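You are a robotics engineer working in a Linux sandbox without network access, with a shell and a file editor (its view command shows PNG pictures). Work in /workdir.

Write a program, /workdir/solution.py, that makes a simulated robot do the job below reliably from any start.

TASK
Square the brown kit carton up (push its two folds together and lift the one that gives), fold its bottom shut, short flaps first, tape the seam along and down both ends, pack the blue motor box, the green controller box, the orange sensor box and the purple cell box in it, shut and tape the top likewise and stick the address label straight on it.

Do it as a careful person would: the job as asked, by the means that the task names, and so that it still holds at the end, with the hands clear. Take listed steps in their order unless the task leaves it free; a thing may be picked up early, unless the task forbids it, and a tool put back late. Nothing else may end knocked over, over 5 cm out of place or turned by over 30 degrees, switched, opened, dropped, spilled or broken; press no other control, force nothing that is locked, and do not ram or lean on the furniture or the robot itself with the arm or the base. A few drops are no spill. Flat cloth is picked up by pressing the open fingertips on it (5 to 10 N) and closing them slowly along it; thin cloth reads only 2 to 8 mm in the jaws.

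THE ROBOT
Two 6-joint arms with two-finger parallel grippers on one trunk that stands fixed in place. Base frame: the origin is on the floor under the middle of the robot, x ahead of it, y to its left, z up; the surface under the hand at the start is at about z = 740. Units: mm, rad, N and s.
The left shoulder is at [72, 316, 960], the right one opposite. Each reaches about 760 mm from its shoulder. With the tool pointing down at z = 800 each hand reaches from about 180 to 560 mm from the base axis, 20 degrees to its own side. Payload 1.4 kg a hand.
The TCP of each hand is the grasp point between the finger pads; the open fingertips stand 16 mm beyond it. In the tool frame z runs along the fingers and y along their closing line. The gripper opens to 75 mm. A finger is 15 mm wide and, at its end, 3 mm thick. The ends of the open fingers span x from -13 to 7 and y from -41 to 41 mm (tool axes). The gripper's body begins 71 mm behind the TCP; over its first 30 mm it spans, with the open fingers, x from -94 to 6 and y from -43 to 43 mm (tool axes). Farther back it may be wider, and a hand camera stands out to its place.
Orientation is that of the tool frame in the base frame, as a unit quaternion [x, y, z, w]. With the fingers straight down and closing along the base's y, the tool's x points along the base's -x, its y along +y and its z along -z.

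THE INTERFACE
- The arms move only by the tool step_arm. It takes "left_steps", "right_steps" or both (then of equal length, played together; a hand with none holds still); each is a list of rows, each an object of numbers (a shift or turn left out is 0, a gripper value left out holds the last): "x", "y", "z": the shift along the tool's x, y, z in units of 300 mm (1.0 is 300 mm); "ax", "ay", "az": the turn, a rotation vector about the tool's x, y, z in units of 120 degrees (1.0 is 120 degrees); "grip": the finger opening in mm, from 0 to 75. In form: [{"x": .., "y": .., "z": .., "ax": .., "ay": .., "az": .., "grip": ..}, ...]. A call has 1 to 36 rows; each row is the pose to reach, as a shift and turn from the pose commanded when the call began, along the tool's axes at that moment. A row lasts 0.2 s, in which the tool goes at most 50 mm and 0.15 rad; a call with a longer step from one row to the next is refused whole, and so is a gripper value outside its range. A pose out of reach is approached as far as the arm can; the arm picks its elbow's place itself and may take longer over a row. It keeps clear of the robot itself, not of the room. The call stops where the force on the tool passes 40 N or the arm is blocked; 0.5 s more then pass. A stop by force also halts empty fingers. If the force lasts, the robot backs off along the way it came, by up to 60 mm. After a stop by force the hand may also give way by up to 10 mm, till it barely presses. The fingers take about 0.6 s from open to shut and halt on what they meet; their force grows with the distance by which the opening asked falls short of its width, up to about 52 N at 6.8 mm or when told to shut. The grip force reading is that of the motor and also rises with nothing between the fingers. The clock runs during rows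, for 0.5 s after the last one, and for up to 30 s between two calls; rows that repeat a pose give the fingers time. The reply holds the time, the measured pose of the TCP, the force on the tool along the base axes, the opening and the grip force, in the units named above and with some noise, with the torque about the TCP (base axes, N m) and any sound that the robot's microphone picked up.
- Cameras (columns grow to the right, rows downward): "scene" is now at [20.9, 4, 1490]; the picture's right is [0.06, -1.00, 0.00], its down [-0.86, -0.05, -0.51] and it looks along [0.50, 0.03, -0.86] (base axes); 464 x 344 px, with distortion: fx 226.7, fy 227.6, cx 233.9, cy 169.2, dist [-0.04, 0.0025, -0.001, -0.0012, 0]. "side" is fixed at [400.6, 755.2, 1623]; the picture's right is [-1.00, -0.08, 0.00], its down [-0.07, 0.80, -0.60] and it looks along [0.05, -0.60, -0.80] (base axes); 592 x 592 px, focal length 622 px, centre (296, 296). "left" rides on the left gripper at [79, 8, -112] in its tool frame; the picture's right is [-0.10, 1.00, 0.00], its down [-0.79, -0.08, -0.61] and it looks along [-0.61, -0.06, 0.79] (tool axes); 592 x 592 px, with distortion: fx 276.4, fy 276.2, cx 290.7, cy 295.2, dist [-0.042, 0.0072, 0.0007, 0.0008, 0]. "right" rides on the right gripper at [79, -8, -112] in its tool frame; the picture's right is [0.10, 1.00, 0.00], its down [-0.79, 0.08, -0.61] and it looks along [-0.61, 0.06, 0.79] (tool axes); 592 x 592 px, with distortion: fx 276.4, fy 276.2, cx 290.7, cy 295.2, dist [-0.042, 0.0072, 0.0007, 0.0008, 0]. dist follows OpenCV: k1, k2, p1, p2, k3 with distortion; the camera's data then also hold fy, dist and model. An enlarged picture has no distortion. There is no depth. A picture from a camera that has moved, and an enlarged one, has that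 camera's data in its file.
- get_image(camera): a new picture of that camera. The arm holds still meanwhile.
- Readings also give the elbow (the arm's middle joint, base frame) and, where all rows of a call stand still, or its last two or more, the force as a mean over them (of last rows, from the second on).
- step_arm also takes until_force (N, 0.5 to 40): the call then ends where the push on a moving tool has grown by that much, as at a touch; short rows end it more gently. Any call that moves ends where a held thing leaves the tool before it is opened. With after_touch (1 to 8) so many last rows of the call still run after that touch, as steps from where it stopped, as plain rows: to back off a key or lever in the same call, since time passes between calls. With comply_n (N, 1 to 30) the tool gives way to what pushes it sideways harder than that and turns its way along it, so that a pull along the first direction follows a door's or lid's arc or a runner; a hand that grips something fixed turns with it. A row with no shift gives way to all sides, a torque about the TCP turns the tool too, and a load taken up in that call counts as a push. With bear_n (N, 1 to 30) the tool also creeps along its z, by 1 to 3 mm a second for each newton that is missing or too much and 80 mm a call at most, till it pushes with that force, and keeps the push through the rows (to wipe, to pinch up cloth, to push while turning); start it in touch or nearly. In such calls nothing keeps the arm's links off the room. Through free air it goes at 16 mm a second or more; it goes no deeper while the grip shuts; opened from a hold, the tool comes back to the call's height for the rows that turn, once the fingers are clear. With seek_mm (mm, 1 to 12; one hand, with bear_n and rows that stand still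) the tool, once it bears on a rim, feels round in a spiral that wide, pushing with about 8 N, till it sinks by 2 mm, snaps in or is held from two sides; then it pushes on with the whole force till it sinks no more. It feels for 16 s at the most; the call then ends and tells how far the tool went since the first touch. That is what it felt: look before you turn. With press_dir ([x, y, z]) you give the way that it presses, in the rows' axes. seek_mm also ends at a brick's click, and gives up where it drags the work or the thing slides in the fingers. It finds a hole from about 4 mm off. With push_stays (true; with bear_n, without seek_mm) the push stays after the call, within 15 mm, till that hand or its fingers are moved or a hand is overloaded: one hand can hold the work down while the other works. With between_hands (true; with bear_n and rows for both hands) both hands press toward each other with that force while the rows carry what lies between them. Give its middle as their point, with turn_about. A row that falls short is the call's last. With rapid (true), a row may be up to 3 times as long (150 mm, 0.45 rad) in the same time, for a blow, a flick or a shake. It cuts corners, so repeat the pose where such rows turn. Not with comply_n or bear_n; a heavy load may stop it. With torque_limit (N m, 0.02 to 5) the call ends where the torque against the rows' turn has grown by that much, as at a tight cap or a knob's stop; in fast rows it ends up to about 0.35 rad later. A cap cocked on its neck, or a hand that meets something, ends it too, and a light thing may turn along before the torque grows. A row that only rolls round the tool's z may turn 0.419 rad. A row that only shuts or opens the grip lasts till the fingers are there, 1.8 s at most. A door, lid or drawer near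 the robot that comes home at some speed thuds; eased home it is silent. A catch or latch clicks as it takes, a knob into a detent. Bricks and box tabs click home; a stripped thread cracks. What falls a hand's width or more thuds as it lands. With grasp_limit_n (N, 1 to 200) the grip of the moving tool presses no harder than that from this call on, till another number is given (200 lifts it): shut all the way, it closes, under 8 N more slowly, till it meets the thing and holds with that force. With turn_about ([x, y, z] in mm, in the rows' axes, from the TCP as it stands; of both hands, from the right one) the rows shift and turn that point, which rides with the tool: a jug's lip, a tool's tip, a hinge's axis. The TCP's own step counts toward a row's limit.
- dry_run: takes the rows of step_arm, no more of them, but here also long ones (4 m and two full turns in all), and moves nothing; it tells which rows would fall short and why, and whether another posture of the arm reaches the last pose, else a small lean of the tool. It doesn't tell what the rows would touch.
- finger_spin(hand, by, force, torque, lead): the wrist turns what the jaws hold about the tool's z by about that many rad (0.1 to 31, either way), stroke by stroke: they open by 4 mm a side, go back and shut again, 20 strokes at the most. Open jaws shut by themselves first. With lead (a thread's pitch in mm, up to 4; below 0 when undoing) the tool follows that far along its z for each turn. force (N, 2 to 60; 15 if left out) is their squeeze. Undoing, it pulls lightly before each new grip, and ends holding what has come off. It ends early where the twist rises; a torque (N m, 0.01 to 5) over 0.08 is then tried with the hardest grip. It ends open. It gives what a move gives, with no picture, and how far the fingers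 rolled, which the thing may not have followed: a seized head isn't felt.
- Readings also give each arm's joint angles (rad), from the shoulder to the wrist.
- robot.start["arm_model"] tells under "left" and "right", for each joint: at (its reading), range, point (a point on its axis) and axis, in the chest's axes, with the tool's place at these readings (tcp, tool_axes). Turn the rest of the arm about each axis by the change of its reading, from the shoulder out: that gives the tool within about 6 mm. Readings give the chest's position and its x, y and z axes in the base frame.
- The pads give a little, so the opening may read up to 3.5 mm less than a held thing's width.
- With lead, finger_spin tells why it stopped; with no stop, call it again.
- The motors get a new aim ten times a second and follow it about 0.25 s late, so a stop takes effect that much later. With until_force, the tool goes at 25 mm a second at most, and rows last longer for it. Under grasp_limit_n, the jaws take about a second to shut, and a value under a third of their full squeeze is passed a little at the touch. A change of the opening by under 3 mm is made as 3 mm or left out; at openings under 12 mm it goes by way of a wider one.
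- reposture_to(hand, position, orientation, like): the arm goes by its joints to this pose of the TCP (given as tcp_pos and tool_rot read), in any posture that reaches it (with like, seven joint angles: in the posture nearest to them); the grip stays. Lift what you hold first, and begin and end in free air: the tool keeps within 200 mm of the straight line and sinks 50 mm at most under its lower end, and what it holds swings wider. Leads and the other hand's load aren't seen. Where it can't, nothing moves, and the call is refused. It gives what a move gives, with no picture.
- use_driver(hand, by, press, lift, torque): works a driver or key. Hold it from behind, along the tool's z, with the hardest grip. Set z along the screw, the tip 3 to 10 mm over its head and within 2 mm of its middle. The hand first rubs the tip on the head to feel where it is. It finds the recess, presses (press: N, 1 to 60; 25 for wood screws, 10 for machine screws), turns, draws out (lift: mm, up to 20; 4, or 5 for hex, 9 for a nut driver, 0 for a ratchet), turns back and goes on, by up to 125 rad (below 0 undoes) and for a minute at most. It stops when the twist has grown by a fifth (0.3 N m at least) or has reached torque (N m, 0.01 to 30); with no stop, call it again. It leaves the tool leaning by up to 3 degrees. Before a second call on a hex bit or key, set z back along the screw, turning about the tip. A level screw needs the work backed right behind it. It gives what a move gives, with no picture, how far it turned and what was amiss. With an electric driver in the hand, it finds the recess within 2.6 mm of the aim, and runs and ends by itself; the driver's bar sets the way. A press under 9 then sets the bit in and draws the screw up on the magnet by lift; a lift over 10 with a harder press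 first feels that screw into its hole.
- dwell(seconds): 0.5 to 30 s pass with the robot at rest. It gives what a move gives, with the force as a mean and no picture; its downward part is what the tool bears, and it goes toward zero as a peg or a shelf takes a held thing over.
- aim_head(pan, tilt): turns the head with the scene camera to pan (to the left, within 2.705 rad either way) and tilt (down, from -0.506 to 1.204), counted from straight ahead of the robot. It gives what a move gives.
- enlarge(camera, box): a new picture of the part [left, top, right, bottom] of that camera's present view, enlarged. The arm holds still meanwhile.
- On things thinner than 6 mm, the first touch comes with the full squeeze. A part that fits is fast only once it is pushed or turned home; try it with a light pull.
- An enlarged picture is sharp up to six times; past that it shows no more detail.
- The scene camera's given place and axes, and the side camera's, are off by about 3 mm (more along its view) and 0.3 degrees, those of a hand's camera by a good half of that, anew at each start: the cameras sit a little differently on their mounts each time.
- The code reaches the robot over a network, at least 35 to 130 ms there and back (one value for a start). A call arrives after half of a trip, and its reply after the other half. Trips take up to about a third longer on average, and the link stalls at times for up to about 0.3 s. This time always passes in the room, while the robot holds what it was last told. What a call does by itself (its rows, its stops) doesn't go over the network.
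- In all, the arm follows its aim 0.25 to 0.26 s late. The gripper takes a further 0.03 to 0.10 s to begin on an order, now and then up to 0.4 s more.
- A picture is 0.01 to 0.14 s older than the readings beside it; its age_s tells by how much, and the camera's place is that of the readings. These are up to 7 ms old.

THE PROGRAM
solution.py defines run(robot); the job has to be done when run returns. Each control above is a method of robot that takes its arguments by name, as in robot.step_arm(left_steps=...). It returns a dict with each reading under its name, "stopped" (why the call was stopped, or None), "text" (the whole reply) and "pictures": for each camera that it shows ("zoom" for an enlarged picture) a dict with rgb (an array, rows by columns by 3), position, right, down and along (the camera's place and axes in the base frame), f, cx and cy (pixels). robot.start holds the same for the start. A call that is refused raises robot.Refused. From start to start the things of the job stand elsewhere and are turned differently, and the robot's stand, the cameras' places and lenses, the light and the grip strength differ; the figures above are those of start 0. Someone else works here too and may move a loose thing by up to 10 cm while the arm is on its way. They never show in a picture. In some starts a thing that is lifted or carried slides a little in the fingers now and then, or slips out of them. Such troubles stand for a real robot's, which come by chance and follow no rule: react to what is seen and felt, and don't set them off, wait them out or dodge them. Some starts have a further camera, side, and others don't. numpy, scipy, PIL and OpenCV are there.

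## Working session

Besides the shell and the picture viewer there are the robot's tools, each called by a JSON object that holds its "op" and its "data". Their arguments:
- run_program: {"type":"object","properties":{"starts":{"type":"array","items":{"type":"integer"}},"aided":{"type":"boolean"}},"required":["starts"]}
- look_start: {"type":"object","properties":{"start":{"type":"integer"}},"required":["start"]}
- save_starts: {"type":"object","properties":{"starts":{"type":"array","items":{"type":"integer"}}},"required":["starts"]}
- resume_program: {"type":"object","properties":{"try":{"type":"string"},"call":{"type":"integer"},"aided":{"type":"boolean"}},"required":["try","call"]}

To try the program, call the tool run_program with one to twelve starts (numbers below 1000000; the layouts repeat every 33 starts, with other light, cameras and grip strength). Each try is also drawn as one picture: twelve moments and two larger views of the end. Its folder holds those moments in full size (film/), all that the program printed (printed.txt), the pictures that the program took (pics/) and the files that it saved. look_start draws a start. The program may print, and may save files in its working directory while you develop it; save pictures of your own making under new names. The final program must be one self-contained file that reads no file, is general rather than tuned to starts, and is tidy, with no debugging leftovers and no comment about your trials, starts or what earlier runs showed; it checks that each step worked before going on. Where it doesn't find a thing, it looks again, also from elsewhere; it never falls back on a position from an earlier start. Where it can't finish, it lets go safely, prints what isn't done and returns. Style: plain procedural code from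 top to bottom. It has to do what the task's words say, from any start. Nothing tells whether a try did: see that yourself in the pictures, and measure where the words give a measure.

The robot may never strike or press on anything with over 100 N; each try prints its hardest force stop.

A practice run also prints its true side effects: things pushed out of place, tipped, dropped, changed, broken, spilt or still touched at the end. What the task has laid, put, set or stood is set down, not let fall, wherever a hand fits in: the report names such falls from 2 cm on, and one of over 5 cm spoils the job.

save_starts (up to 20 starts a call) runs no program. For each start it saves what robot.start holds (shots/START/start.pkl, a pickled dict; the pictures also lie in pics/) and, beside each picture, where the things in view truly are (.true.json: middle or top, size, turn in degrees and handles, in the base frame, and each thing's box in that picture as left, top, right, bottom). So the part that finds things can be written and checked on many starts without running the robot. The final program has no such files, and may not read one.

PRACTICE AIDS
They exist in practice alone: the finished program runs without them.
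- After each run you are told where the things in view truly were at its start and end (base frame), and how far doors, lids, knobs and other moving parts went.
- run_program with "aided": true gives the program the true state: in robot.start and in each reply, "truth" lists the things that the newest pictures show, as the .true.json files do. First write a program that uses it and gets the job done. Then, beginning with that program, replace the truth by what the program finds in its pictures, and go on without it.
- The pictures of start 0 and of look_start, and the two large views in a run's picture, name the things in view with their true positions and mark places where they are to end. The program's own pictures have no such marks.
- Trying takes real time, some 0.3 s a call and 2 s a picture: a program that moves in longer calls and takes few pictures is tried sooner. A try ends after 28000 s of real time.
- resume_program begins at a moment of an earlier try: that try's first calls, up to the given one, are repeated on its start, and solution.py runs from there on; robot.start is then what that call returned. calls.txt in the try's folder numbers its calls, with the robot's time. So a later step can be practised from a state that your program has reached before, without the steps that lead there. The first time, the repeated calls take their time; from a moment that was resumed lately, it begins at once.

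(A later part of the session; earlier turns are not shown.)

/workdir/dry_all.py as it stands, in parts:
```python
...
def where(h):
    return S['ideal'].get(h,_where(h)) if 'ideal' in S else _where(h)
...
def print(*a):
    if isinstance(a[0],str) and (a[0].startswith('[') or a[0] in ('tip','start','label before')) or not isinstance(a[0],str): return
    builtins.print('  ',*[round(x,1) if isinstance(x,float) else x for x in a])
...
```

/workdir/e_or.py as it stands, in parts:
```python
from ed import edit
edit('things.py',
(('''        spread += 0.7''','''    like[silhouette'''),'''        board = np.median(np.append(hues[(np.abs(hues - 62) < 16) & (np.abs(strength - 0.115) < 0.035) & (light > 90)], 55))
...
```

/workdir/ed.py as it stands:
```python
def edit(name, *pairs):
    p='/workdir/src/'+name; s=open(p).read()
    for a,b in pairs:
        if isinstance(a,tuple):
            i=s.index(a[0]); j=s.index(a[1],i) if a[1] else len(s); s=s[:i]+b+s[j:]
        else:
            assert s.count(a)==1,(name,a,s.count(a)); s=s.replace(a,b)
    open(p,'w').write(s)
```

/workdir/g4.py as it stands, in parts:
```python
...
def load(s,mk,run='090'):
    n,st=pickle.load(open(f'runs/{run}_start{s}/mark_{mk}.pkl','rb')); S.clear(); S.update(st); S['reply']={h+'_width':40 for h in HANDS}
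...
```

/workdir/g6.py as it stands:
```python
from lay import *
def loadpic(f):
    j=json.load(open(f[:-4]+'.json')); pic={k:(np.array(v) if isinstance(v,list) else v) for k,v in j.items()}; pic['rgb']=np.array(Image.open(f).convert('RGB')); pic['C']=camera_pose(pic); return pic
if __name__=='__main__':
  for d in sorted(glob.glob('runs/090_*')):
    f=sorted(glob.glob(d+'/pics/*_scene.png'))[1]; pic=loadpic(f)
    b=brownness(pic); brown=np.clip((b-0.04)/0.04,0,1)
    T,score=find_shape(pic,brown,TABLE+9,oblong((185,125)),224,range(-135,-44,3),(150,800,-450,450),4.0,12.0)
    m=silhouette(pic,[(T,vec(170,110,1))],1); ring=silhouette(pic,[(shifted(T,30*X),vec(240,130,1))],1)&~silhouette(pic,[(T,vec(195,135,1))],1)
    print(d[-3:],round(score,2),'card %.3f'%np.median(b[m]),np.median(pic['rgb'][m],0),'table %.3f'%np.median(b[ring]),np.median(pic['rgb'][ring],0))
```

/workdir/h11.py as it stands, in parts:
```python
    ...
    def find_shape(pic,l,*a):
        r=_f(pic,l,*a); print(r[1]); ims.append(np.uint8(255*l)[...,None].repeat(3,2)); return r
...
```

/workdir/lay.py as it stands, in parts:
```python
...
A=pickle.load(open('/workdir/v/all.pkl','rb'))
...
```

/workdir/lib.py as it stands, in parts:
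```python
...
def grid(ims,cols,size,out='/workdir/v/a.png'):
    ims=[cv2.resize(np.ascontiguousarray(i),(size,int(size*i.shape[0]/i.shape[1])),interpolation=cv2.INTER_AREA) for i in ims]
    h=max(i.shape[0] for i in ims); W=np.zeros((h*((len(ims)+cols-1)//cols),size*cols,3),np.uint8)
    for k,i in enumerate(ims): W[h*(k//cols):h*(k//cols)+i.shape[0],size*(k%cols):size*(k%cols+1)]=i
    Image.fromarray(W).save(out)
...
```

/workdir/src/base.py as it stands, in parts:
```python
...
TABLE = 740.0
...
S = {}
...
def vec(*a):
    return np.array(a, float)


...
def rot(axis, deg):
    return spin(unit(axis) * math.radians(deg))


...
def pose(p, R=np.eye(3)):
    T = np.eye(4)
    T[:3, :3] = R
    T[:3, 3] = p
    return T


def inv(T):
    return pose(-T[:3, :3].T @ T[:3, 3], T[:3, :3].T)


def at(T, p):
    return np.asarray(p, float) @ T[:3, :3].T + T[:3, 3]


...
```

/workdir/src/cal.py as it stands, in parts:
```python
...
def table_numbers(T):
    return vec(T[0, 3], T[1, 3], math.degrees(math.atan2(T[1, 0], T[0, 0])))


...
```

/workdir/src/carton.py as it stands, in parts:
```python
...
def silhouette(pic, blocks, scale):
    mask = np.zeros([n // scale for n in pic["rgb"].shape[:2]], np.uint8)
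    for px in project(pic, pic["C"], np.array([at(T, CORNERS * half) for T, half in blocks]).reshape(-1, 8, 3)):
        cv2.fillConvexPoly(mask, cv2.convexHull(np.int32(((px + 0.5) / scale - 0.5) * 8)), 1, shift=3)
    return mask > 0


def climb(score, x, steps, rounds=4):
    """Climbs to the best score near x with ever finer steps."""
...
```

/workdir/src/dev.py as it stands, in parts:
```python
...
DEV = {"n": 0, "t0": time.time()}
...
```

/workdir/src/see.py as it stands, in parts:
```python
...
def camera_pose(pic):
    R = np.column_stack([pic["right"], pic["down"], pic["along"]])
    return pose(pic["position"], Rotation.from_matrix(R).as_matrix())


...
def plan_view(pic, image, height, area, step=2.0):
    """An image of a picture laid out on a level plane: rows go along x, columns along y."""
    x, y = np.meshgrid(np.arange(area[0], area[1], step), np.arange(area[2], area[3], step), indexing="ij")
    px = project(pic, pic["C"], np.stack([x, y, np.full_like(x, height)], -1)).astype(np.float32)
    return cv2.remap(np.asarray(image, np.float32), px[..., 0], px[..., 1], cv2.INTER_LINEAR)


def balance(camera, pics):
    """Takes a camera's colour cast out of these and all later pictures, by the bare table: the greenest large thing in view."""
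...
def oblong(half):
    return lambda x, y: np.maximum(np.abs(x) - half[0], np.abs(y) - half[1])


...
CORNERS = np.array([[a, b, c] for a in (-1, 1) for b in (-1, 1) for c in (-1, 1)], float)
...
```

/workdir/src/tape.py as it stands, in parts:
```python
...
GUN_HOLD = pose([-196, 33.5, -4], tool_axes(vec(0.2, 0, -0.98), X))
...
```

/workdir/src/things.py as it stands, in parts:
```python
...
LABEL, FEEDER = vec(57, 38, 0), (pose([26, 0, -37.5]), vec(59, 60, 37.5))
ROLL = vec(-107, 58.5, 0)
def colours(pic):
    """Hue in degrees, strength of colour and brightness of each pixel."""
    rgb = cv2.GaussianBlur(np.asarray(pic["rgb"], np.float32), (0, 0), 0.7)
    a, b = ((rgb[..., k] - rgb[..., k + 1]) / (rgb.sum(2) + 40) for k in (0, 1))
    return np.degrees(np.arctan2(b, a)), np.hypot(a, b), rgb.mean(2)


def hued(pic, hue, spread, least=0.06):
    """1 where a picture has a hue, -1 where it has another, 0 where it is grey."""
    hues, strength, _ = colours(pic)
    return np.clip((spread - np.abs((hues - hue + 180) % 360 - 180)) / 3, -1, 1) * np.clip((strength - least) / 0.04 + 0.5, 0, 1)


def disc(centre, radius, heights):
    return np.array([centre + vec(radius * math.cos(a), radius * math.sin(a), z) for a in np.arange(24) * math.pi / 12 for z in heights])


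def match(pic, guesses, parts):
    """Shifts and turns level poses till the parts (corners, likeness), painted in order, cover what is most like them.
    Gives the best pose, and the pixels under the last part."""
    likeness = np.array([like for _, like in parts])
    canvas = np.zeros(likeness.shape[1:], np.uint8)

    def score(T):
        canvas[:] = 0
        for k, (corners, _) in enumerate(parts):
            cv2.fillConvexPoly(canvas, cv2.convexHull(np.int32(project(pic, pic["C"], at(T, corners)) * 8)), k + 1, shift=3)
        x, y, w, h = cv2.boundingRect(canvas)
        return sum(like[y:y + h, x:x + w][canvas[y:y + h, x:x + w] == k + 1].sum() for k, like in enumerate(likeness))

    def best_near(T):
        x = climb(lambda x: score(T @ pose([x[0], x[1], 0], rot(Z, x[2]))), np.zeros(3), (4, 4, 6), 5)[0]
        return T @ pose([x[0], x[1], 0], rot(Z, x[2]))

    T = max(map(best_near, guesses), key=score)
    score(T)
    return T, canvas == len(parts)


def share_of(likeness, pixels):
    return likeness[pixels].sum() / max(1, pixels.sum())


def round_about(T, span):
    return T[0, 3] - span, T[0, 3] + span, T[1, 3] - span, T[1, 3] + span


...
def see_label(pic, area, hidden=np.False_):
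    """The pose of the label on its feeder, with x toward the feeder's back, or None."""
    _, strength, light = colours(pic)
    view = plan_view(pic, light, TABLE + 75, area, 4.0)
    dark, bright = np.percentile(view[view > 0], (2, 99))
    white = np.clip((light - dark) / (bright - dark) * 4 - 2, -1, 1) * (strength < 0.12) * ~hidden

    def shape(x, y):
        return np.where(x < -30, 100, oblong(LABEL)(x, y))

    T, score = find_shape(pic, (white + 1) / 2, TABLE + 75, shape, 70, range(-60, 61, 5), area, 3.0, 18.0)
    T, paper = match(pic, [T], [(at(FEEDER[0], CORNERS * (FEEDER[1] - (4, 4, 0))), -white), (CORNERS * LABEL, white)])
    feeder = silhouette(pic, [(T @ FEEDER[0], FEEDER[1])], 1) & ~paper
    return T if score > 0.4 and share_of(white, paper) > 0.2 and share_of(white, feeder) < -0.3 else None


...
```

View /workdir/v/a.png

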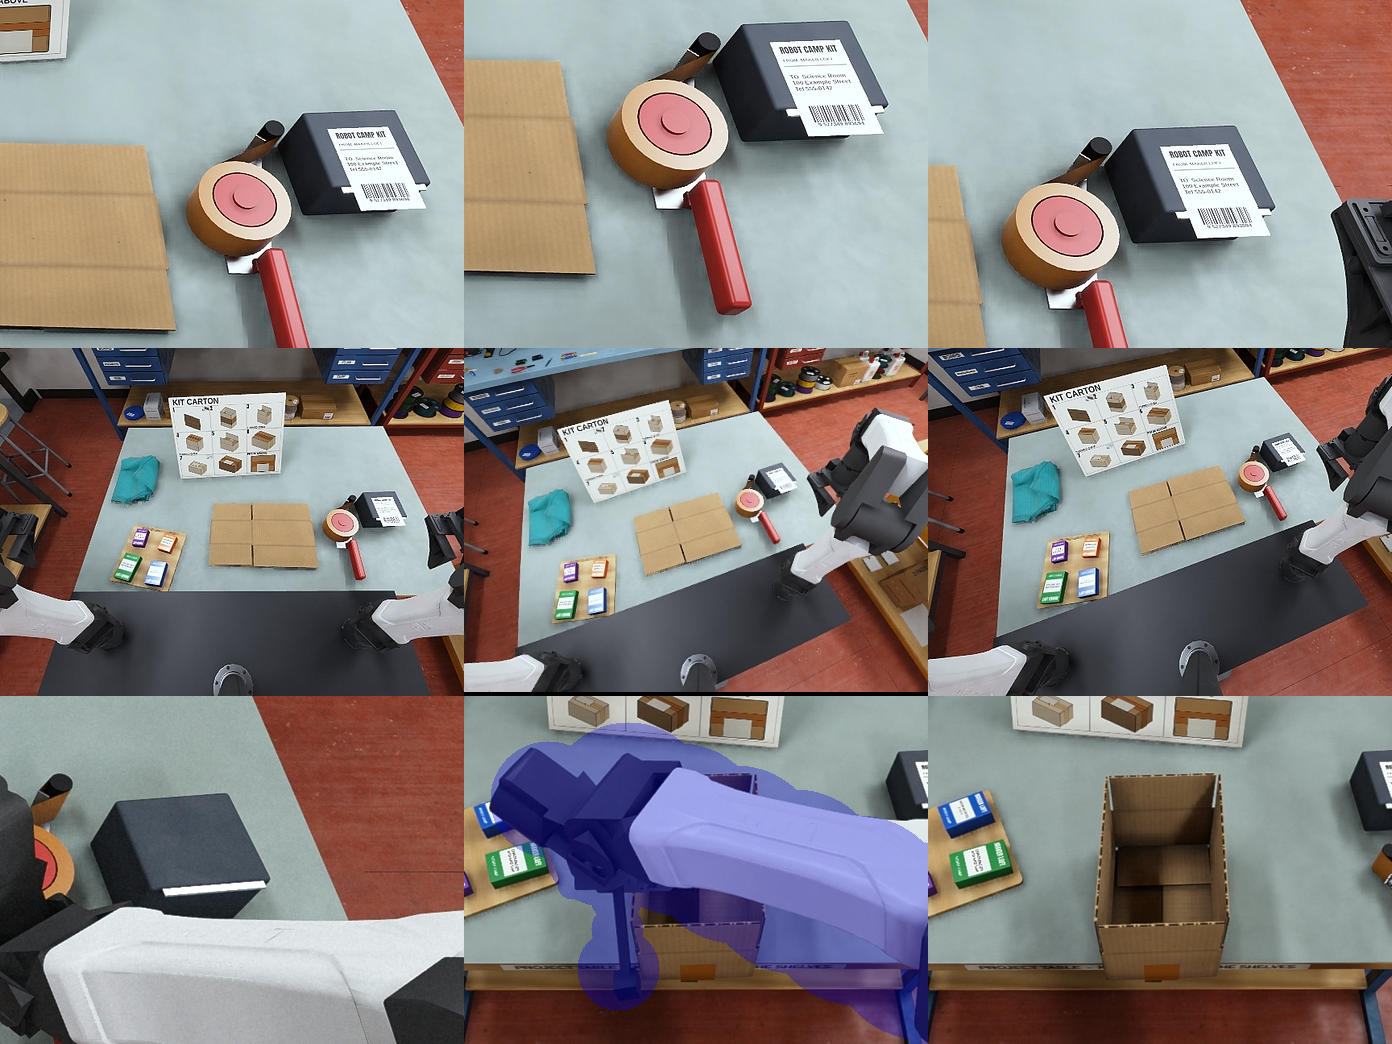

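```bash
cd /workdir && cat > l1.py <<'E'
from g6 import *
def dbg(pic, area, hidden=np.False_):
    _, strength, light = colours(pic)
    view = plan_view(pic, light, TABLE + 75, area, 4.0)
    dark, bright = np.percentile(view[view > 0], (2, 99))
    white = np.clip((light - dark) / (bright - dark) * 4 - 2, -1, 1) * (strength < 0.12) * ~hidden
    def shape(x, y):
        return np.where(x < -30, 100, oblong(LABEL)(x, y))
    T, score = find_shape(pic, (white + 1) / 2, TABLE + 75, shape, 70, range(-60, 61, 5), area, 3.0, 18.0)
    T0=T
    T, paper = match(pic, [T], [(at(FEEDER[0], CORNERS * (FEEDER[1] - (4, 4, 0))), -white), (CORNERS * LABEL, white)])
    feeder = silhouette(pic, [(T @ FEEDER[0], FEEDER[1])], 1) & ~paper
    print(dark,bright,table_numbers(T0),table_numbers(T),'%.2f %.2f %.2f'%(score,share_of(white, paper),share_of(white, feeder)), (paper&hidden).sum()/paper.sum())
    im=np.uint8(np.repeat(((white+1)*127)[...,None],3,2)); im[paper,0]=255; im[feeder,2]=255
    return im
ims=[]
for f,a in (('032',(300, 700, -640, -320)),('033',(190, 720, -660, 660)),('037',(190, 720, -660, 660))):
    ims.append(dbg(loadpic(f'runs/093_start236/pics/{f}_zoom.png'),a))
p,st,_=pickle.load(open('runs/093_start233/n0459_feeder.pkl','rb'))
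ims.append(dbg(p,round_about(st['places']['label'],170),p['hidden']))
grid(ims,2,464)
E
python3 l1.py; sed -n '26,40p' runs/093_start236/log.txt | cut -c1-150
```

```text
26.53380832672119 251.70521087646483 [ 642. -604.    0.] [ 666.2 -585.8  -42. ] 0.83 1.00 0.96 0.0
30.981469917297364 233.2178842163086 [ 661. -624.    0.] [ 664.8 -627.     0. ] 0.83 0.98 0.85 0.0
32.01008911132813 229.6586486816407 [ 661. -624.    0.] [ 669. -622.  -39.] 0.83 0.93 0.82 0.0
28.64854782104492 231.5707781982422 [ 613.4 -541.3    0. ] [ 577.4 -537.1   42. ] 0.64 0.54 -0.40 0.0
#26 enlarge {'camera': 'scene', 'box': [278, 142, 404, 234]} real 138.0 stopped=None | 3.53 times; it has an f, cx and cy of its own
#27 step_arm {'right_steps': 1, 'rapid': True} real 140.0 stopped=None | t: 38.3 | left_tcp_pos: [192.6, 516.2, 987.8] | left_tool_rot: [-0.002, 1.0, 
#28 enlarge {'camera': 'scene', 'box': [297, 112, 425, 207]} real 141.2 stopped=None | 3.43 times; it has an f, cx and cy of its own
#29 enlarge {'camera': 'scene', 'box': [28, 21, 438, 325]} real 142.8 stopped=None | 1.07 times; it has an f, cx and cy of its own
#30 aim_head {'pan': -0.35, 'tilt': 1.04} real 145.6 stopped=None | t: 40.1 | left_tcp_pos: [192.5, 516.2, 987.8] | left_tool_rot: [-0.002, 1.0, 0.011
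#31 get_image {'camera': 'scene'} real 147.4 stopped=None | taken
#32 enlarge {'camera': 'scene', 'box': [0, 44, 404, 344]} real 148.5 stopped=None | 1.07 times; it has an f, cx and cy of its own
#33 aim_head {'pan': 0.0, 'tilt': 1.04} real 152.9 stopped=None | t: 41.9 | left_tcp_pos: [192.5, 516.1, 987.8] | left_tool_rot: [-0.002, 1.0, 0.011, 
#34 get_image {'camera': 'scene'} real 154.3 stopped=None | taken
#35 step_arm {'right_steps': 1} real 156.3 stopped=None | t: 42.8 | left_tcp_pos: [192.4, 516.1, 987.8] | left_tool_rot: [-0.002, 1.0, 0.011, 0.023] |
#36 step_arm {'right_steps': 2} real 159.0 stopped=None | t: 43.8 | left_tcp_pos: [192.4, 516.1, 987.8] | left_tool_rot: [-0.002, 1.0, 0.011, 0.023] |
#37 step_arm {'right_steps': 2, 'rapid': True} real 161.5 stopped=None | t: 44.8 | left_tcp_pos: [192.4, 516.1, 987.8] | left_tool_rot: [-0.002, 1.0, 
#38 step_arm {'left_steps': 1} real 163.3 stopped=None | t: 45.6 | left_tcp_pos: [192.8, 516.1, 987.7] | left_tool_rot: [-0.002, 1.0, 0.011, 0.023] | 
#39 step_arm {'left_steps': 2} real 165.7 stopped=None | t: 46.6 | left_tcp_pos: [192.6, 514.8, 1016.5] | left_tool_rot: [-0.002, 1.0, 0.011, 0.024] |
#40 step_arm {'left_steps': 2, 'rapid': True} real 168.9 stopped=None | t: 47.7 | left_tcp_pos: [190.9, 516.1, 988.8] | left_tool_rot: [-0.002, 1.0, 0
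```

View /workdir/v/a.png

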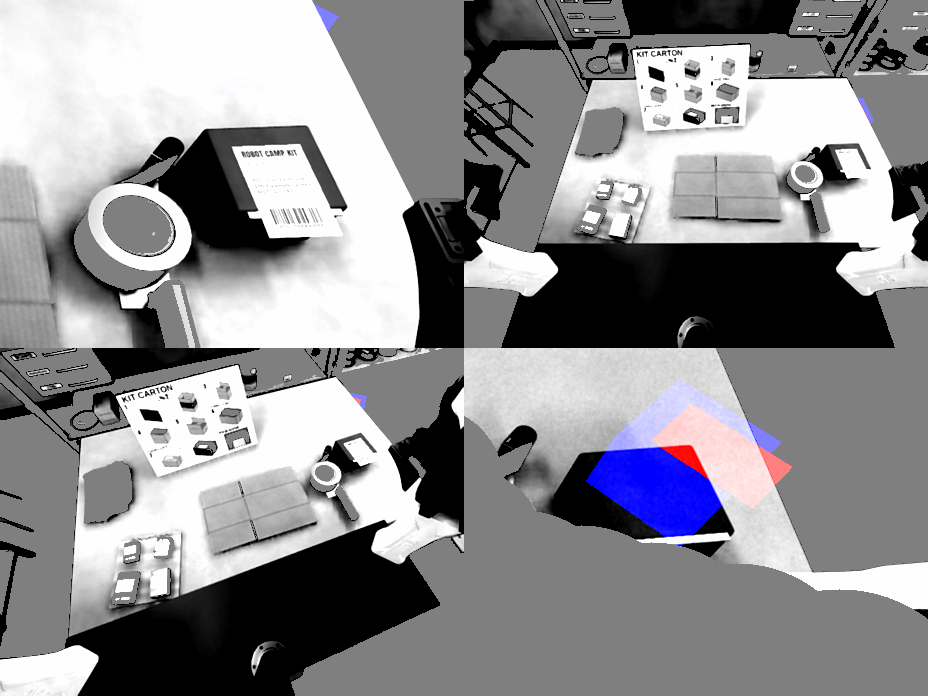

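```bash
cd /workdir && python3 - <<'E'
from g6 import *
ims=[]
for n in (186,190,192,196,204):
    p=loadpic(f'runs/093_start231/pics/{n}_right.png'); ims.append(p['rgb'])
for n in (190,196):
    p=loadpic(f'runs/093_start231/pics/{n}_right.png'); red=hued(p,1,10,0.1); red -= 0.3 * (1 - np.abs(red)) * np.clip(colours(p)[2] / 60 - 1, 0, 1)
    ims.append(np.uint8(np.repeat(np.clip((red+1)*127,0,255)[...,None],3,2)))
grid(ims,4,360)
E
grep -h "in hand" runs/093_*/out.txt | awk '{printf "%s; ", $0; if (NR%3==0) print ""}' | sed -E 's/in hand //g; s/([0-9]\.[0-9]{2})[0-9]+/\1/g' | head -5; for s in 232 233 234 235 238 239 240 243; do echo $s $(grep -h "in hand" runs/093_start$s/out.txt | sed -E 's/in hand //g; s/([0-9]\.[0-9]{2})[0-9]+/\1/g' | tr '\n' ';'); done;  grep -h "label seen" runs/09[13]_*/out.txt | cut -c1-80
```

```text
[-0.3  0.5 -1.8] 0.98; [ 0.   0.2 -3. ] 0.99; [ 1.   7.4 -5. ] 0.89; 
[-0.7  1.4 -1. ] 0.99; [-1.1  0.9 -0.3] 0.98; [ 0.8  7.2 -6.5] 0.91; 
[ 0.4  1.1 -3.2] 0.99; [ 0.8  1.6 -4. ] 0.98; [ 2.   7.3 -5.5] 0.91; 
[-0.2  1.5 -1.8] 0.99; [-0.2  1.5 -0.6] 0.98; [ 1.   7.4 -5.4] 0.90; 
[-0.3  2.5 -1.4] 0.98; [-0.2  1.7 -0.6] 0.98; [ 1.3  8.8 -5.1] 0.90; 
232 [-0.1 4.6 -2. ] 0.93;[-0.6 4.9 -2.4] 0.93;[ 2. 7.3 -5.1] 0.94;[ 2. 7.1 -4.4] 0.94;[ 2.2 6.5 -5. ] 0.94;[ 1.8 5.8 -2.8] 0.98;[1. 3. 1.1] 0.96;[ 1.7 2.3 -3.3] 0.96;[ 3.8 3.5 -5. ] 0.97;[ 3.8 3.6 -4.8] 0.97;[ 4. 4. -6.] 0.95;[ 4.2 4.4 -4.4] 0.98;
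233 [ 0.5 2.5 -0. ] 0.98;[ 0.5 1.9 -2.4] 0.98;[ 2.8 6.7 -4. ] 0.97;[ 3. 6.7 -4.6] 0.96;[ 2.9 6.5 -3.3] 0.96;[ 2.7 6.4 -3.1] 0.97;[-0.3 2. -1. ] 0.99;[-0.5 2. -2.3] 0.97;[ 1.8 5.1 -4.8] 0.98;[ 2. 5.2 -4.9] 0.98;[ 2.2 6.2 -3.8] 0.95;[ 2.5 5.2 -3.5] 0.98;
234 [ 0.5 2.2 -3. ] 0.97;[ 0.6 2.9 -2.9] 0.96;[ 2.3 5.7 -4.6] 0.95;[ 2.3 5.7 -5.8] 0.95;[ 2.5 5.5 -4.9] 0.94;[ 1.2 1.3 -4.3] 0.99;[ 1.2 2. -3.8] 0.98;[ 2.9 4.6 -5. ] 0.98;[ 2.9 4.6 -5.4] 0.98;[ 3.1 5. -5.1] 0.97;[ 3. 3.6 -5. ] 0.98;[ 0.4 3. -4.6] 0.97;[ 1.2 4. -1.5] 0.97;[ 2.3 4.9 -7. ] 0.98;[ 2.4 4.6 -6.2] 0.98;[ 2.1 5.8 -5.4] 0.94;[ 2.5 5.5 -4.5] 0.98;
235 [ 0.3 2. -2.4] 0.95;[0.6 2.6 0.5] 0.94;[ 0.6 0.9 -4.2] 0.97;[ 0.6 1.1 -4. ] 0.98;[ 0.3 2.5 -3.9] 0.94;[ 0.4 3. -3.5] 0.97;
238 [-0.5 7.1 -0.5] 0.88;[-1. 8. 3.8] 0.87;[-0.2 4.8 -4. ] 0.95;[-0.4 4.6 -4.2] 0.95;[ 0.1 6.3 -3.5] 0.90;[-0.2 3.5 -3. ] 0.98;[-2.1 7.8 0.5] 0.86;[-2. 7.6 4. ] 0.86;[-1.5 5.5 -4.3] 0.93;[-1.4 6.1 -4. ] 0.93;[-0.6 4.5 -4. ] 0.94;[-0.7 3.2 -3.3] 0.98;
239 [ 0.1 -0.8 1.8] 0.99;[-0. -1.5 3.4] 0.99;[ 1.7 4.8 -3.5] 0.93;[ 0.4 -3. 0.9] 0.99;[ 0.9 -2.7 1.3] 0.99;[ 2.5 3.2 -5.4] 0.97;[ 0.2 -1. 0.8] 0.98;[-0.3 -1.6 1.3] 0.99;[ 2. 4. -3.4] 0.95;[ 2. 4. -3.4] 0.95;[ 2.2 2.1 -4. ] 0.97;[ 2.8 1.3 -2.2] 0.99;[ 0.2 -1.2 0.1] 0.99;[-0.5 -1.5 0.8] 0.99;[ 2. 4. -3.8] 0.95;[ 0.5 -2.5 0.7] 0.99;[ 0.3 -2.5 0.5] 0.99;[ 2.4 2.9 -4.3] 0.97;[ 0.5 -2.3 1.1] 0.99;[ 0.3 -2.5 1.5] 0.98;[ 2.5 2.5 -3.4] 0.98;[ 2.5 2.5 -3.4] 0.98;[ 3. 2. -4.5] 0.98;[ 3. 1.2 -3. ] 0.99;
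240 [-0. 5.1 -1.3] 0.93;[ 0.3 5.1 -0.6] 0.91;[ 2.5 3.5 -4.5] 0.99;[ 2.6 3.4 -4. ] 0.99;[ 2.1 2.8 -4.8] 0.98;[ 1.5 2.5 -1.1] 0.98;[ 0.1 4.5 -1.2] 0.95;[-0. 5.1 -2.4] 0.94;[ 2.1 3.3 -4.4] 0.98;[ 2. 3. -4.9] 0.98;[ 2.4 4.2 -3.5] 0.98;[ 1.7 1.7 -2.6] 0.99;
243 [-0.9 -0.9 3.5] 0.99;[-0.5 -0.5 1.5] 0.98;[ 1.8 3.5 -4.4] 0.97;[ 2. 4. -4.1] 0.97;[ 2. 3.6 -4. ] 0.94;[ 2.4 2.4 -3.2] 0.99;[ 0.2 -0. 3.3] 0.99;[ 0.5 0.3 -1.9] 0.97;[ 2.2 3.2 -3.9] 0.97;[ 2.2 3. -4.3] 0.96;[ 2.5 4.8 -3. ] 0.93;[ 2.9 4.7 -3.3] 0.96;
[528] label seen [ 4. -6. -6.] 0.7730159382243733
[546] label seen [-8.   0.  -0.8] 0.9180284881989428
[458] label seen [ 24. -12.   0.] 0.8534175302193017
[475] label seen [-3.8 -3.2 -1.5] 0.9293902723316756
[481] label seen [ 3.  -3.5 -6. ] 0.8032154235652275
[498] label seen [-3.   0.5 -1.5] 0.9110073734922036
[445] label seen [ 16. -12.  -6.] 0.8423850324465245
[462] label seen [-3.5 -5.2 -1.5] 0.9536099033932983
[487] label seen [ 29.2 -12.   -0.7] 0.9296231143166324
[504] label seen [-2.  -5.  -1.5] 0.9599981846688788
[494] label seen [ 28.3 -12.   -6. ] 0.8046871878231948
[511] label seen [ 1.2 -6.8 -1.5] 0.9478090966667961
[498] label seen [20.3 -8.3 -0.7] 0.9226764990149295
[515] label seen [-3.  -3.7 -1.5] 0.9521637201218819
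[537] label seen [20.  4.  0.] 0.8985303993553009
[554] label seen [-1.5  6.  -0.7] 0.9343202134273674
[459] label seen [ 6. -4. -6.] 0.8571156605560802
[477] label seen [-1.8  1.5 -0.4] 0.9497500483690667
[611] label seen [ 35.  -12.8   0. ] 0.9350030617000741
[628] label seen [ 4.5 -9.2 -0.8] 0.9173104354904952
[447] label seen [ 4.3 -4.  -3.7] 0.7867841870458827
[464] label seen [-4.  -6.  -1.5] 0.9340274057735604
[527] label seen [16.5 -5.8 -4.5] 0.8461577316810345
[544] label seen [-2.   1.2 -0.8] 0.9444919674210851
[443] label seen [19.2 -3.2 -0.8] 0.901042455384527
[460] label seen [-6.5  0.2 -1.1] 0.9353776686967058
```

View /workdir/v/a.png

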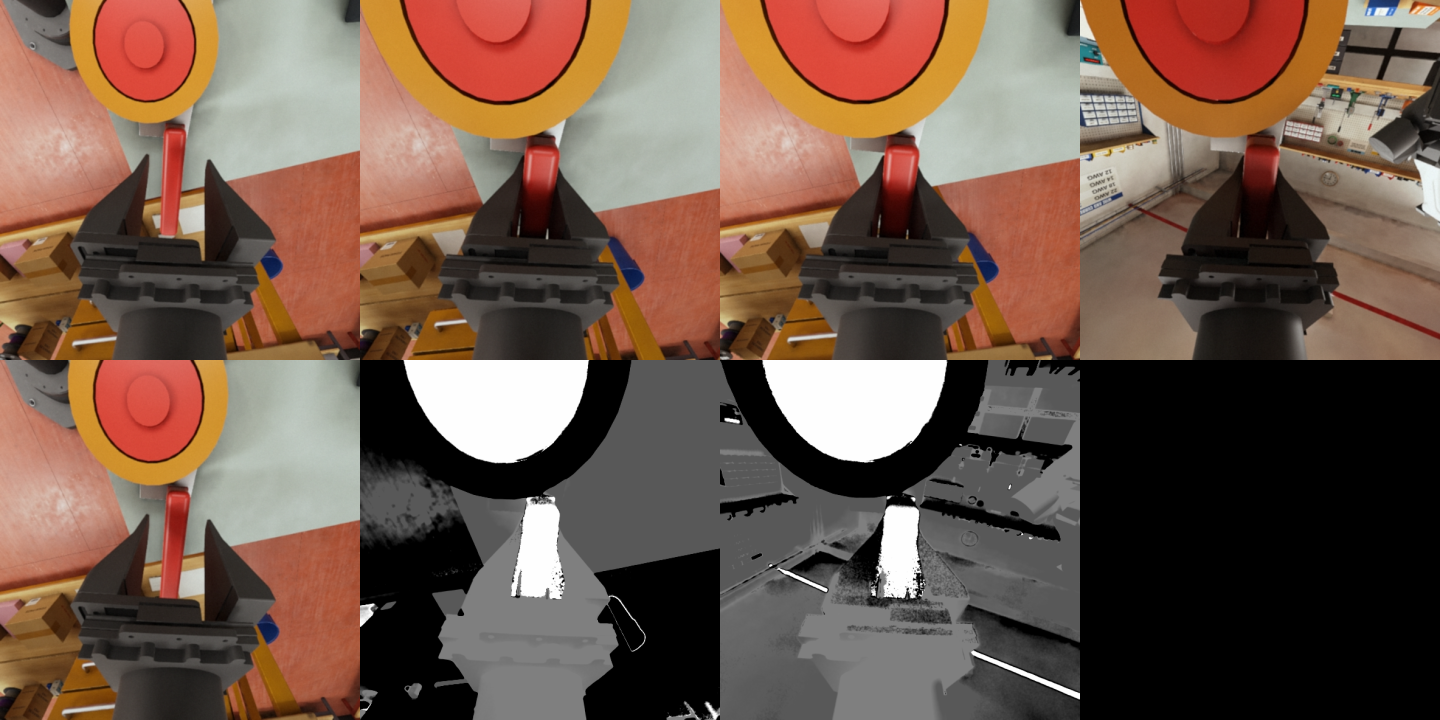

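```bash
cd /workdir && python3 - <<'E'
from ed import edit
edit('things.py',
('''def match(pic, guesses, parts):
    """Shifts and turns level poses till the parts (corners, likeness), painted in order, cover what is most like them.
    Gives the best pose, and the pixels under the last part."""''','''def match(pic, guesses, parts, rise=0.0):
    """Shifts and turns poses in their plane, and with rise also out of it, till the parts (corners, likeness), painted in order,
    cover what is most like them. Gives the best pose, and the pixels under the last part."""'''),
('''        x = climb(lambda x: score(T @ pose([x[0], x[1], 0], rot(Z, x[2]))), np.zeros(3), (4, 4, 6), 5)[0]
        return T @ pose([x[0], x[1], 0], rot(Z, x[2]))''','''        x = climb(lambda x: score(T @ pose(x[:3], rot(Z, x[3]))), np.zeros(4), (4, 4, rise, 6), 5)[0]
        return T @ pose(x[:3], rot(Z, x[3]))'''),
('''    T, score = find_shape(pic, (white + 1) / 2, TABLE + 75, shape, 70, range(-60, 61, 5), area, 3.0, 18.0)''',
 '''    T, score = find_shape(pic, np.minimum(white, 0.5), TABLE + 75, shape, 70, range(-60, 61, 5), area, 3.0, 18.0)'''),
('''    return T if score > 0.4 and share_of(white, paper) > 0.2 and share_of(white, feeder) < -0.3 else None''',
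 '''    DEV['label']=score,share_of(white, paper),share_of(white, feeder)
    return T if score > 0.5 and share_of(white, paper) > 0.2 and share_of(white, feeder) < -0.3 else None'''))
E
cat > l2.py <<'E'
from g6 import *
import re
def pics_of(d,cam):
    fs=sorted(glob.glob(f'{d}/pics/*_{cam}.png'),key=lambda f:int(os.path.basename(f).split('_')[0]))
    calls=[];w=75
    for l in open(d+'/log.txt'):
        m=re.search(cam+r'_width: ([-0-9.]+)',l)
        if m: w=float(m[1])
        if "get_image {'camera': '%s'}"%cam in l: calls.append((int(l.split()[0][1:]),w))
    return list(zip(fs[-len(calls):],calls))
for d in sys.argv[1:]:
    d='runs/'+d; st=pickle.load(open(d+'/mark_surveyed.pkl','rb'))[1]; out=[]
    for f,(n,w) in pics_of(d,'right'):
        if abs(w-22)>3: continue
        pic=loadpic(f); pic['rgb']=np.float32(pic['rgb']*st['gain']['right']); pic['C']=st['mount']['right']
        core=pose(ROLL + 27.5 * Z, rot(X, 90)); red = hued(pic, 1, 10, 0.1)
        red -= 0.3 * (1 - np.abs(red)) * np.clip(colours(pic)[2] / 60 - 1, 0, 1)
        parts = [(at(inv(core), corners), red) for corners in (CORNERS * (64.5, 10, 15.5) + (-234.5, 33.5, 0), disc(ROLL, 36.5, [27.5]))]
        T,px=match(pic,[inv(GUN_HOLD)@core@pose(0*Z,rot(Z,t)) for t in (0,-8,8)],parts,3)
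        D=inv(core)@GUN_HOLD@T
        out.append('%d:%.1f %.1f z%.1f %.0f° %.2f'%(n,*D[:3,3],table_numbers(D)[2],share_of(red,px)))
        if len(out)>=12: break
    print(d[-3:],' | '.join(out))
E
python3 l2.py 093_start231 093_start238 093_start239 & python3 l2.py 093_start232 093_start243 093_start234; wait
```

```text
232 150:1.0 4.0 z-2.2 -0° 0.99 | 152:0.8 3.7 z-2.4 3° 0.99 | 155:1.0 4.8 z-2.2 -5° 0.99 | 156:0.9 4.4 z-2.2 -5° 0.99 | 165:0.7 3.9 z-2.8 -5° 0.99 | 179:1.2 4.6 z-2.1 -3° 0.99 | 381:2.5 3.5 z-1.9 2° 0.99 | 383:2.7 2.4 z-2.2 1° 0.98 | 386:2.8 2.3 z-2.2 -6° 0.99 | 387:2.6 2.2 z-2.2 -5° 0.99 | 396:2.8 1.9 z-3.2 -5° 0.99 | 410:3.3 3.0 z-2.2 -4° 0.99
243 138:0.4 0.6 z-1.3 2° 0.99 | 140:0.6 0.4 z-1.5 3° 0.99 | 143:0.8 1.3 z-1.5 -4° 0.99 | 144:0.8 0.8 z-1.5 -5° 0.99 | 157:0.8 0.0 z-2.2 -3° 0.99 | 171:1.0 1.3 z-1.9 -3° 0.99 | 364:2.0 1.0 z-1.1 1° 0.99 | 366:2.5 0.3 z-1.5 0° 0.99 | 369:2.2 0.8 z-1.5 -4° 0.99 | 370:2.2 0.8 z-1.5 -4° 0.99 | 380:2.1 0.2 z-2.4 -4° 0.99 | 395:2.5 1.5 z-1.9 -3° 0.99
234 256:1.8 3.3 z-1.3 -3° 0.99 | 258:1.7 3.3 z-1.5 -4° 0.99 | 261:1.7 3.8 z-1.7 -6° 0.99 | 262:1.9 4.3 z-1.5 -5° 0.98 | 278:1.9 3.0 z-2.4 -5° 0.98 | 307:3.5 3.5 z-1.5 -3° 0.99 | 309:3.3 3.2 z-1.5 -4° 0.99 | 312:3.2 4.2 z-1.5 -6° 0.98 | 313:3.1 4.1 z-1.5 -6° 0.98 | 323:3.1 4.1 z-2.2 -5° 0.98 | 337:3.7 4.5 z-1.7 -5° 0.99 | 531:1.6 2.5 z-1.5 -3° 0.99
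231 161:-1.0 3.6 z-0.8 -3° 0.99 | 163:-0.7 2.4 z-1.3 -3° 0.99 | 166:-0.9 2.9 z-1.5 -5° 0.99 | 179:-2.6 2.9 z-0.9 -1° 0.99 | 181:-2.0 1.8 z-1.3 -3° 0.99 | 184:-2.1 2.8 z-1.3 -6° 0.99 | 197:-0.4 3.0 z-0.9 -4° 0.99 | 199:0.0 2.0 z-1.3 -3° 0.99 | 202:-0.2 3.0 z-1.5 -5° 0.99 | 215:-1.6 2.5 z-1.1 -4° 0.99 | 217:-1.7 2.5 z-1.3 -1° 0.99 | 220:-1.5 3.5 z-1.3 -6° 0.99
238 140:0.0 1.8 z-1.5 -2° 0.99 | 142:-0.3 2.2 z-1.5 2° 0.99 | 145:-0.1 2.5 z-1.7 -3° 0.99 | 146:-0.1 2.5 z-1.7 -3° 0.99 | 157:-0.2 1.8 z-2.2 -4° 0.99 | 171:0.3 3.3 z-1.5 -3° 0.99 | 367:0.1 2.5 z-2.2 0° 0.99 | 369:0.0 2.8 z-2.2 2° 0.99 | 372:0.3 3.3 z-2.1 -4° 0.99 | 373:0.3 3.5 z-2.1 -5° 0.99 | 382:0.2 2.3 z-2.4 -5° 0.98 | 397:0.7 3.9 z-1.5 -3° 0.99
239 149:0.2 0.0 z-0.8 1° 0.99 | 151:0.3 0.0 z-0.8 1° 0.99 | 154:0.2 1.2 z-0.8 -4° 0.99 | 167:-0.7 1.2 z-0.6 -1° 0.99 | 169:-0.7 1.4 z-0.4 0° 0.99 | 172:-0.7 1.9 z-0.8 -5° 0.99 | 186:0.7 0.1 z-1.5 -2° 0.99 | 188:0.8 -0.6 z-1.3 -3° 0.99 | 191:0.9 1.1 z-1.3 -3° 0.98 | 192:0.9 1.1 z-1.3 -4° 0.99 | 204:1.0 0.5 z-1.1 -4° 0.99 | 218:1.3 1.7 z0.0 -3° 0.99
```

```bash
cd /workdir && cat > l3.py <<'E'
from g6 import *
# label finder on start shots (whole picture) and on the feeder notes
res=[]
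for d in sorted(glob.glob('shots/*')):
    st=pickle.load(open(d+'/start.pkl','rb')); pic=dict(st['pictures']['scene']); pic['rgb']=np.float32(pic['rgb']); pic['C']=camera_pose(pic)
    S['gain']={'scene':np.ones(3)}; balance('scene',[pic])
    k=int(os.path.basename(d))%33; t=A[k]['address label']
    T=see_label(pic,(190,720,-660,660))
    res.append('%s %.2f %.2f %.2f %s'%(d[6:],*DEV['label'],'NONE' if T is None else '%.0f'%np.linalg.norm(T[:2,3]-t['centre'][:2])))
print(' | '.join(res))
for f in sorted(glob.glob('runs/09[13]*/n*_feeder.pkl')):
    p,st,_=pickle.load(open(f,'rb')); T=see_label(p,round_about(st['places']['label'],170),p['hidden']); print(f[5:17],'%.2f %.2f %.2f'%DEV['label'],T is not None,end=' | ')
print()
for f,a in (('032',(300, 700, -640, -320)),('033',(190, 720, -660, 660)),('037',(190, 720, -660, 660))):
    T=see_label(loadpic(f'runs/093_start236/pics/{f}_zoom.png'),a); print(DEV['label'],table_numbers(T))
E
python3 l3.py
```

```text
0 0.55 0.65 -0.54 307 | 1 0.59 0.61 -0.50 483 | 10 0.59 0.63 -0.09 NONE | 11 0.60 0.66 -0.01 NONE | 12 0.77 0.96 -0.73 6 | 13 0.71 0.67 -0.25 NONE | 14 0.55 0.85 -0.10 NONE | 15 0.60 0.70 -0.07 NONE | 16 0.60 0.71 -0.46 486 | 17 0.69 0.52 -0.25 NONE | 18 0.58 0.44 -0.37 322 | 19 0.61 0.40 -0.76 404 | 2 0.56 0.81 -0.39 309 | 20 0.77 0.91 -0.11 NONE | 21 0.77 0.77 -0.18 NONE | 22 0.59 0.71 -0.22 NONE | 23 0.67 0.44 -0.34 376 | 24 0.59 0.57 -0.34 307 | 25 0.88 0.86 -0.85 7 | 26 0.56 0.80 -0.38 576 | 27 0.57 0.84 -0.43 544 | 28 0.67 0.89 -0.09 NONE | 29 0.58 0.73 0.16 NONE | 3 0.59 0.81 0.16 NONE | 30 0.79 0.61 -0.34 823 | 31 0.55 0.68 -0.49 356 | 32 0.59 0.57 -0.45 151 | 4 0.56 0.79 -0.44 239 | 5 0.59 0.23 -0.48 391 | 6 0.57 0.48 -0.16 NONE | 7 0.55 0.70 0.06 NONE | 8 0.58 0.12 -0.62 NONE | 9 0.60 0.50 -0.18 NONE
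091_start204 0.44 0.88 -0.12 False | 091_start212 0.43 0.73 -0.11 False | 091_start215 0.41 0.92 0.45 False | 091_start216 0.41 0.90 -0.05 False | 091_start220 0.48 0.84 -0.05 False | 091_start225 0.44 0.60 0.01 False | 091_start226 0.43 0.61 -0.20 False | 091_start230 0.42 0.83 0.12 False | 093_start232 0.44 0.81 0.00 False | 093_start233 0.51 0.56 -0.33 True | 093_start234 0.43 0.91 0.44 False | 093_start238 0.44 0.81 0.02 False | 093_start239 0.48 0.82 -0.06 False | 093_start243 0.51 0.84 -0.09 False | 
(0.6551885008811951, np.float64(0.9093747929240064), np.float64(-0.6270935124267)) [ 437.6 -536.     2. ]
(0.6369645595550537, np.float64(0.9386100873841743), np.float64(-0.58393330719256)) [ 436.8 -534.9    5. ]
(0.6268526911735535, np.float64(0.924173316686765), np.float64(-0.5632791363975566)) [ 435.6 -532.8    5. ]
```

```bash
cd /workdir && cat > l4.py <<'E'
from g6 import *
import re
out=[]
for d in sorted(glob.glob('runs/09[013]_*')):
    if not os.path.exists(d+'/mark_surveyed.pkl'): continue
    n0,st=pickle.load(open(d+'/mark_surveyed.pkl','rb'))
    L=st['places']['label']
    fs=sorted(glob.glob(f'{d}/pics/*_zoom.png'),key=lambda f:int(os.path.basename(f).split('_')[0]))
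    calls=[(int(l.split()[0][1:]),l) for l in open(d+'/log.txt') if ' enlarge ' in l[:16]]
    m=re.search(r'\[(\d+)\] SEEN label',open(d+'/out.txt').read()); n=int(m[1])
    if len(fs)!=len(calls): print(d,len(fs),len(calls)); 
    pics=[]
    for f,(k,l) in zip(fs,calls):
        if k in (n-1,n):
            p=loadpic(f); p['rgb']=np.float32(p['rgb']*st.get('gain',{}).get('scene',1)); p['C']=p['C']@st['mount']['scene']; pics.append(p)
    out.append((d,pics,L))
    p=pics[0]; _,s,light=colours(p); v=plan_view(p,light,TABLE+75,(300,700,-640,-320),4.0); v=v[v>0]
    lab=silhouette(p,[(L,LABEL)],1); top=silhouette(p,[(L@pose([26,0,0]),vec(55,56,0))],1)&~silhouette(p,[(L,LABEL+4)],1)
    t=np.percentile(v,70); print(d[-3:],'table %.0f label %.2f top %.2f %.2f str %.2f'%(t,np.median(light[lab])/t,np.median(light[top])/t,np.percentile(light[top],80)/t,np.median(s[top])),end=' | ')
pickle.dump(out,open('v/labelpics.pkl','wb'))
E
python3 l4.py
```

```text
198 table 160 label 1.42 top 0.50 0.51 str 0.02 | 199 table 198 label 1.26 top 0.53 0.54 str 0.02 | 204 table 145 label 1.50 top 0.47 0.48 str 0.05 | 207 table 200 label 1.25 top 0.56 0.58 str 0.04 | 215 table 175 label 1.43 top 0.51 0.52 str 0.05 | 216 table 175 label 1.31 top 0.54 0.56 str 0.02 | 218 table 157 label 1.51 top 0.47 0.48 str 0.04 | 220 table 191 label 1.28 top 0.53 0.54 str 0.05 | 225 table 162 label 1.48 top 0.52 0.54 str 0.07 | 226 table 162 label 1.48 top 0.50 0.52 str 0.06 | 230 table 199 label 1.27 top 0.55 0.57 str 0.04 | 198 table 163 label 1.42 top 0.50 0.51 str 0.04 | 199 table 177 label 1.25 top 0.53 0.54 str 0.04 | 204 table 182 label 1.51 top 0.47 0.48 str 0.05 | 207 table 174 label 1.25 top 0.56 0.58 str 0.04 | 209 table 163 label 1.19 top 0.52 0.53 str 0.05 | 212 table 188 label 1.43 top 0.49 0.52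 str 0.05 | 215 table 179 label 1.42 top 0.51 0.52 str 0.05 | 216 table 167 label 1.30 top 0.54 0.55 str 0.03 | 220 table 171 label 1.28 top 0.53 0.54 str 0.04 | 225 table 174 label 1.48 top 0.52 0.54 str 0.05 | 226 table 166 label 1.49 top 0.51 0.52 str 0.05 | 230 table 170 label 1.26 top 0.55 0.57 str 0.05 | 231 table 177 label 1.31 top 0.50 0.52 str 0.03 | 232 table 168 label 1.24 top 0.55 0.56 str 0.04 | 233 table 167 label 1.47 top 0.45 0.47 str 0.05 | 234 table 193 label 1.31 top 0.53 0.54 str 0.03 | 235 table 170 label 1.42 top 0.48 0.50 str 0.04 | 238 table 171 label 1.46 top 0.48 0.49 str 0.05 | 239 table 171 label 1.47 top 0.50 0.50 str 0.05 | 240 table 173 label 1.35 top 0.53 0.55 str 0.04 | 241 table 175 label 1.42 top 0.51 0.52 str 0.04 | 242 table 176 label 1.36 top 0.50 0.51 str 0.05 | 243 table 173 label 1.31 top 0.47 0.49 str 0.05 | 
```

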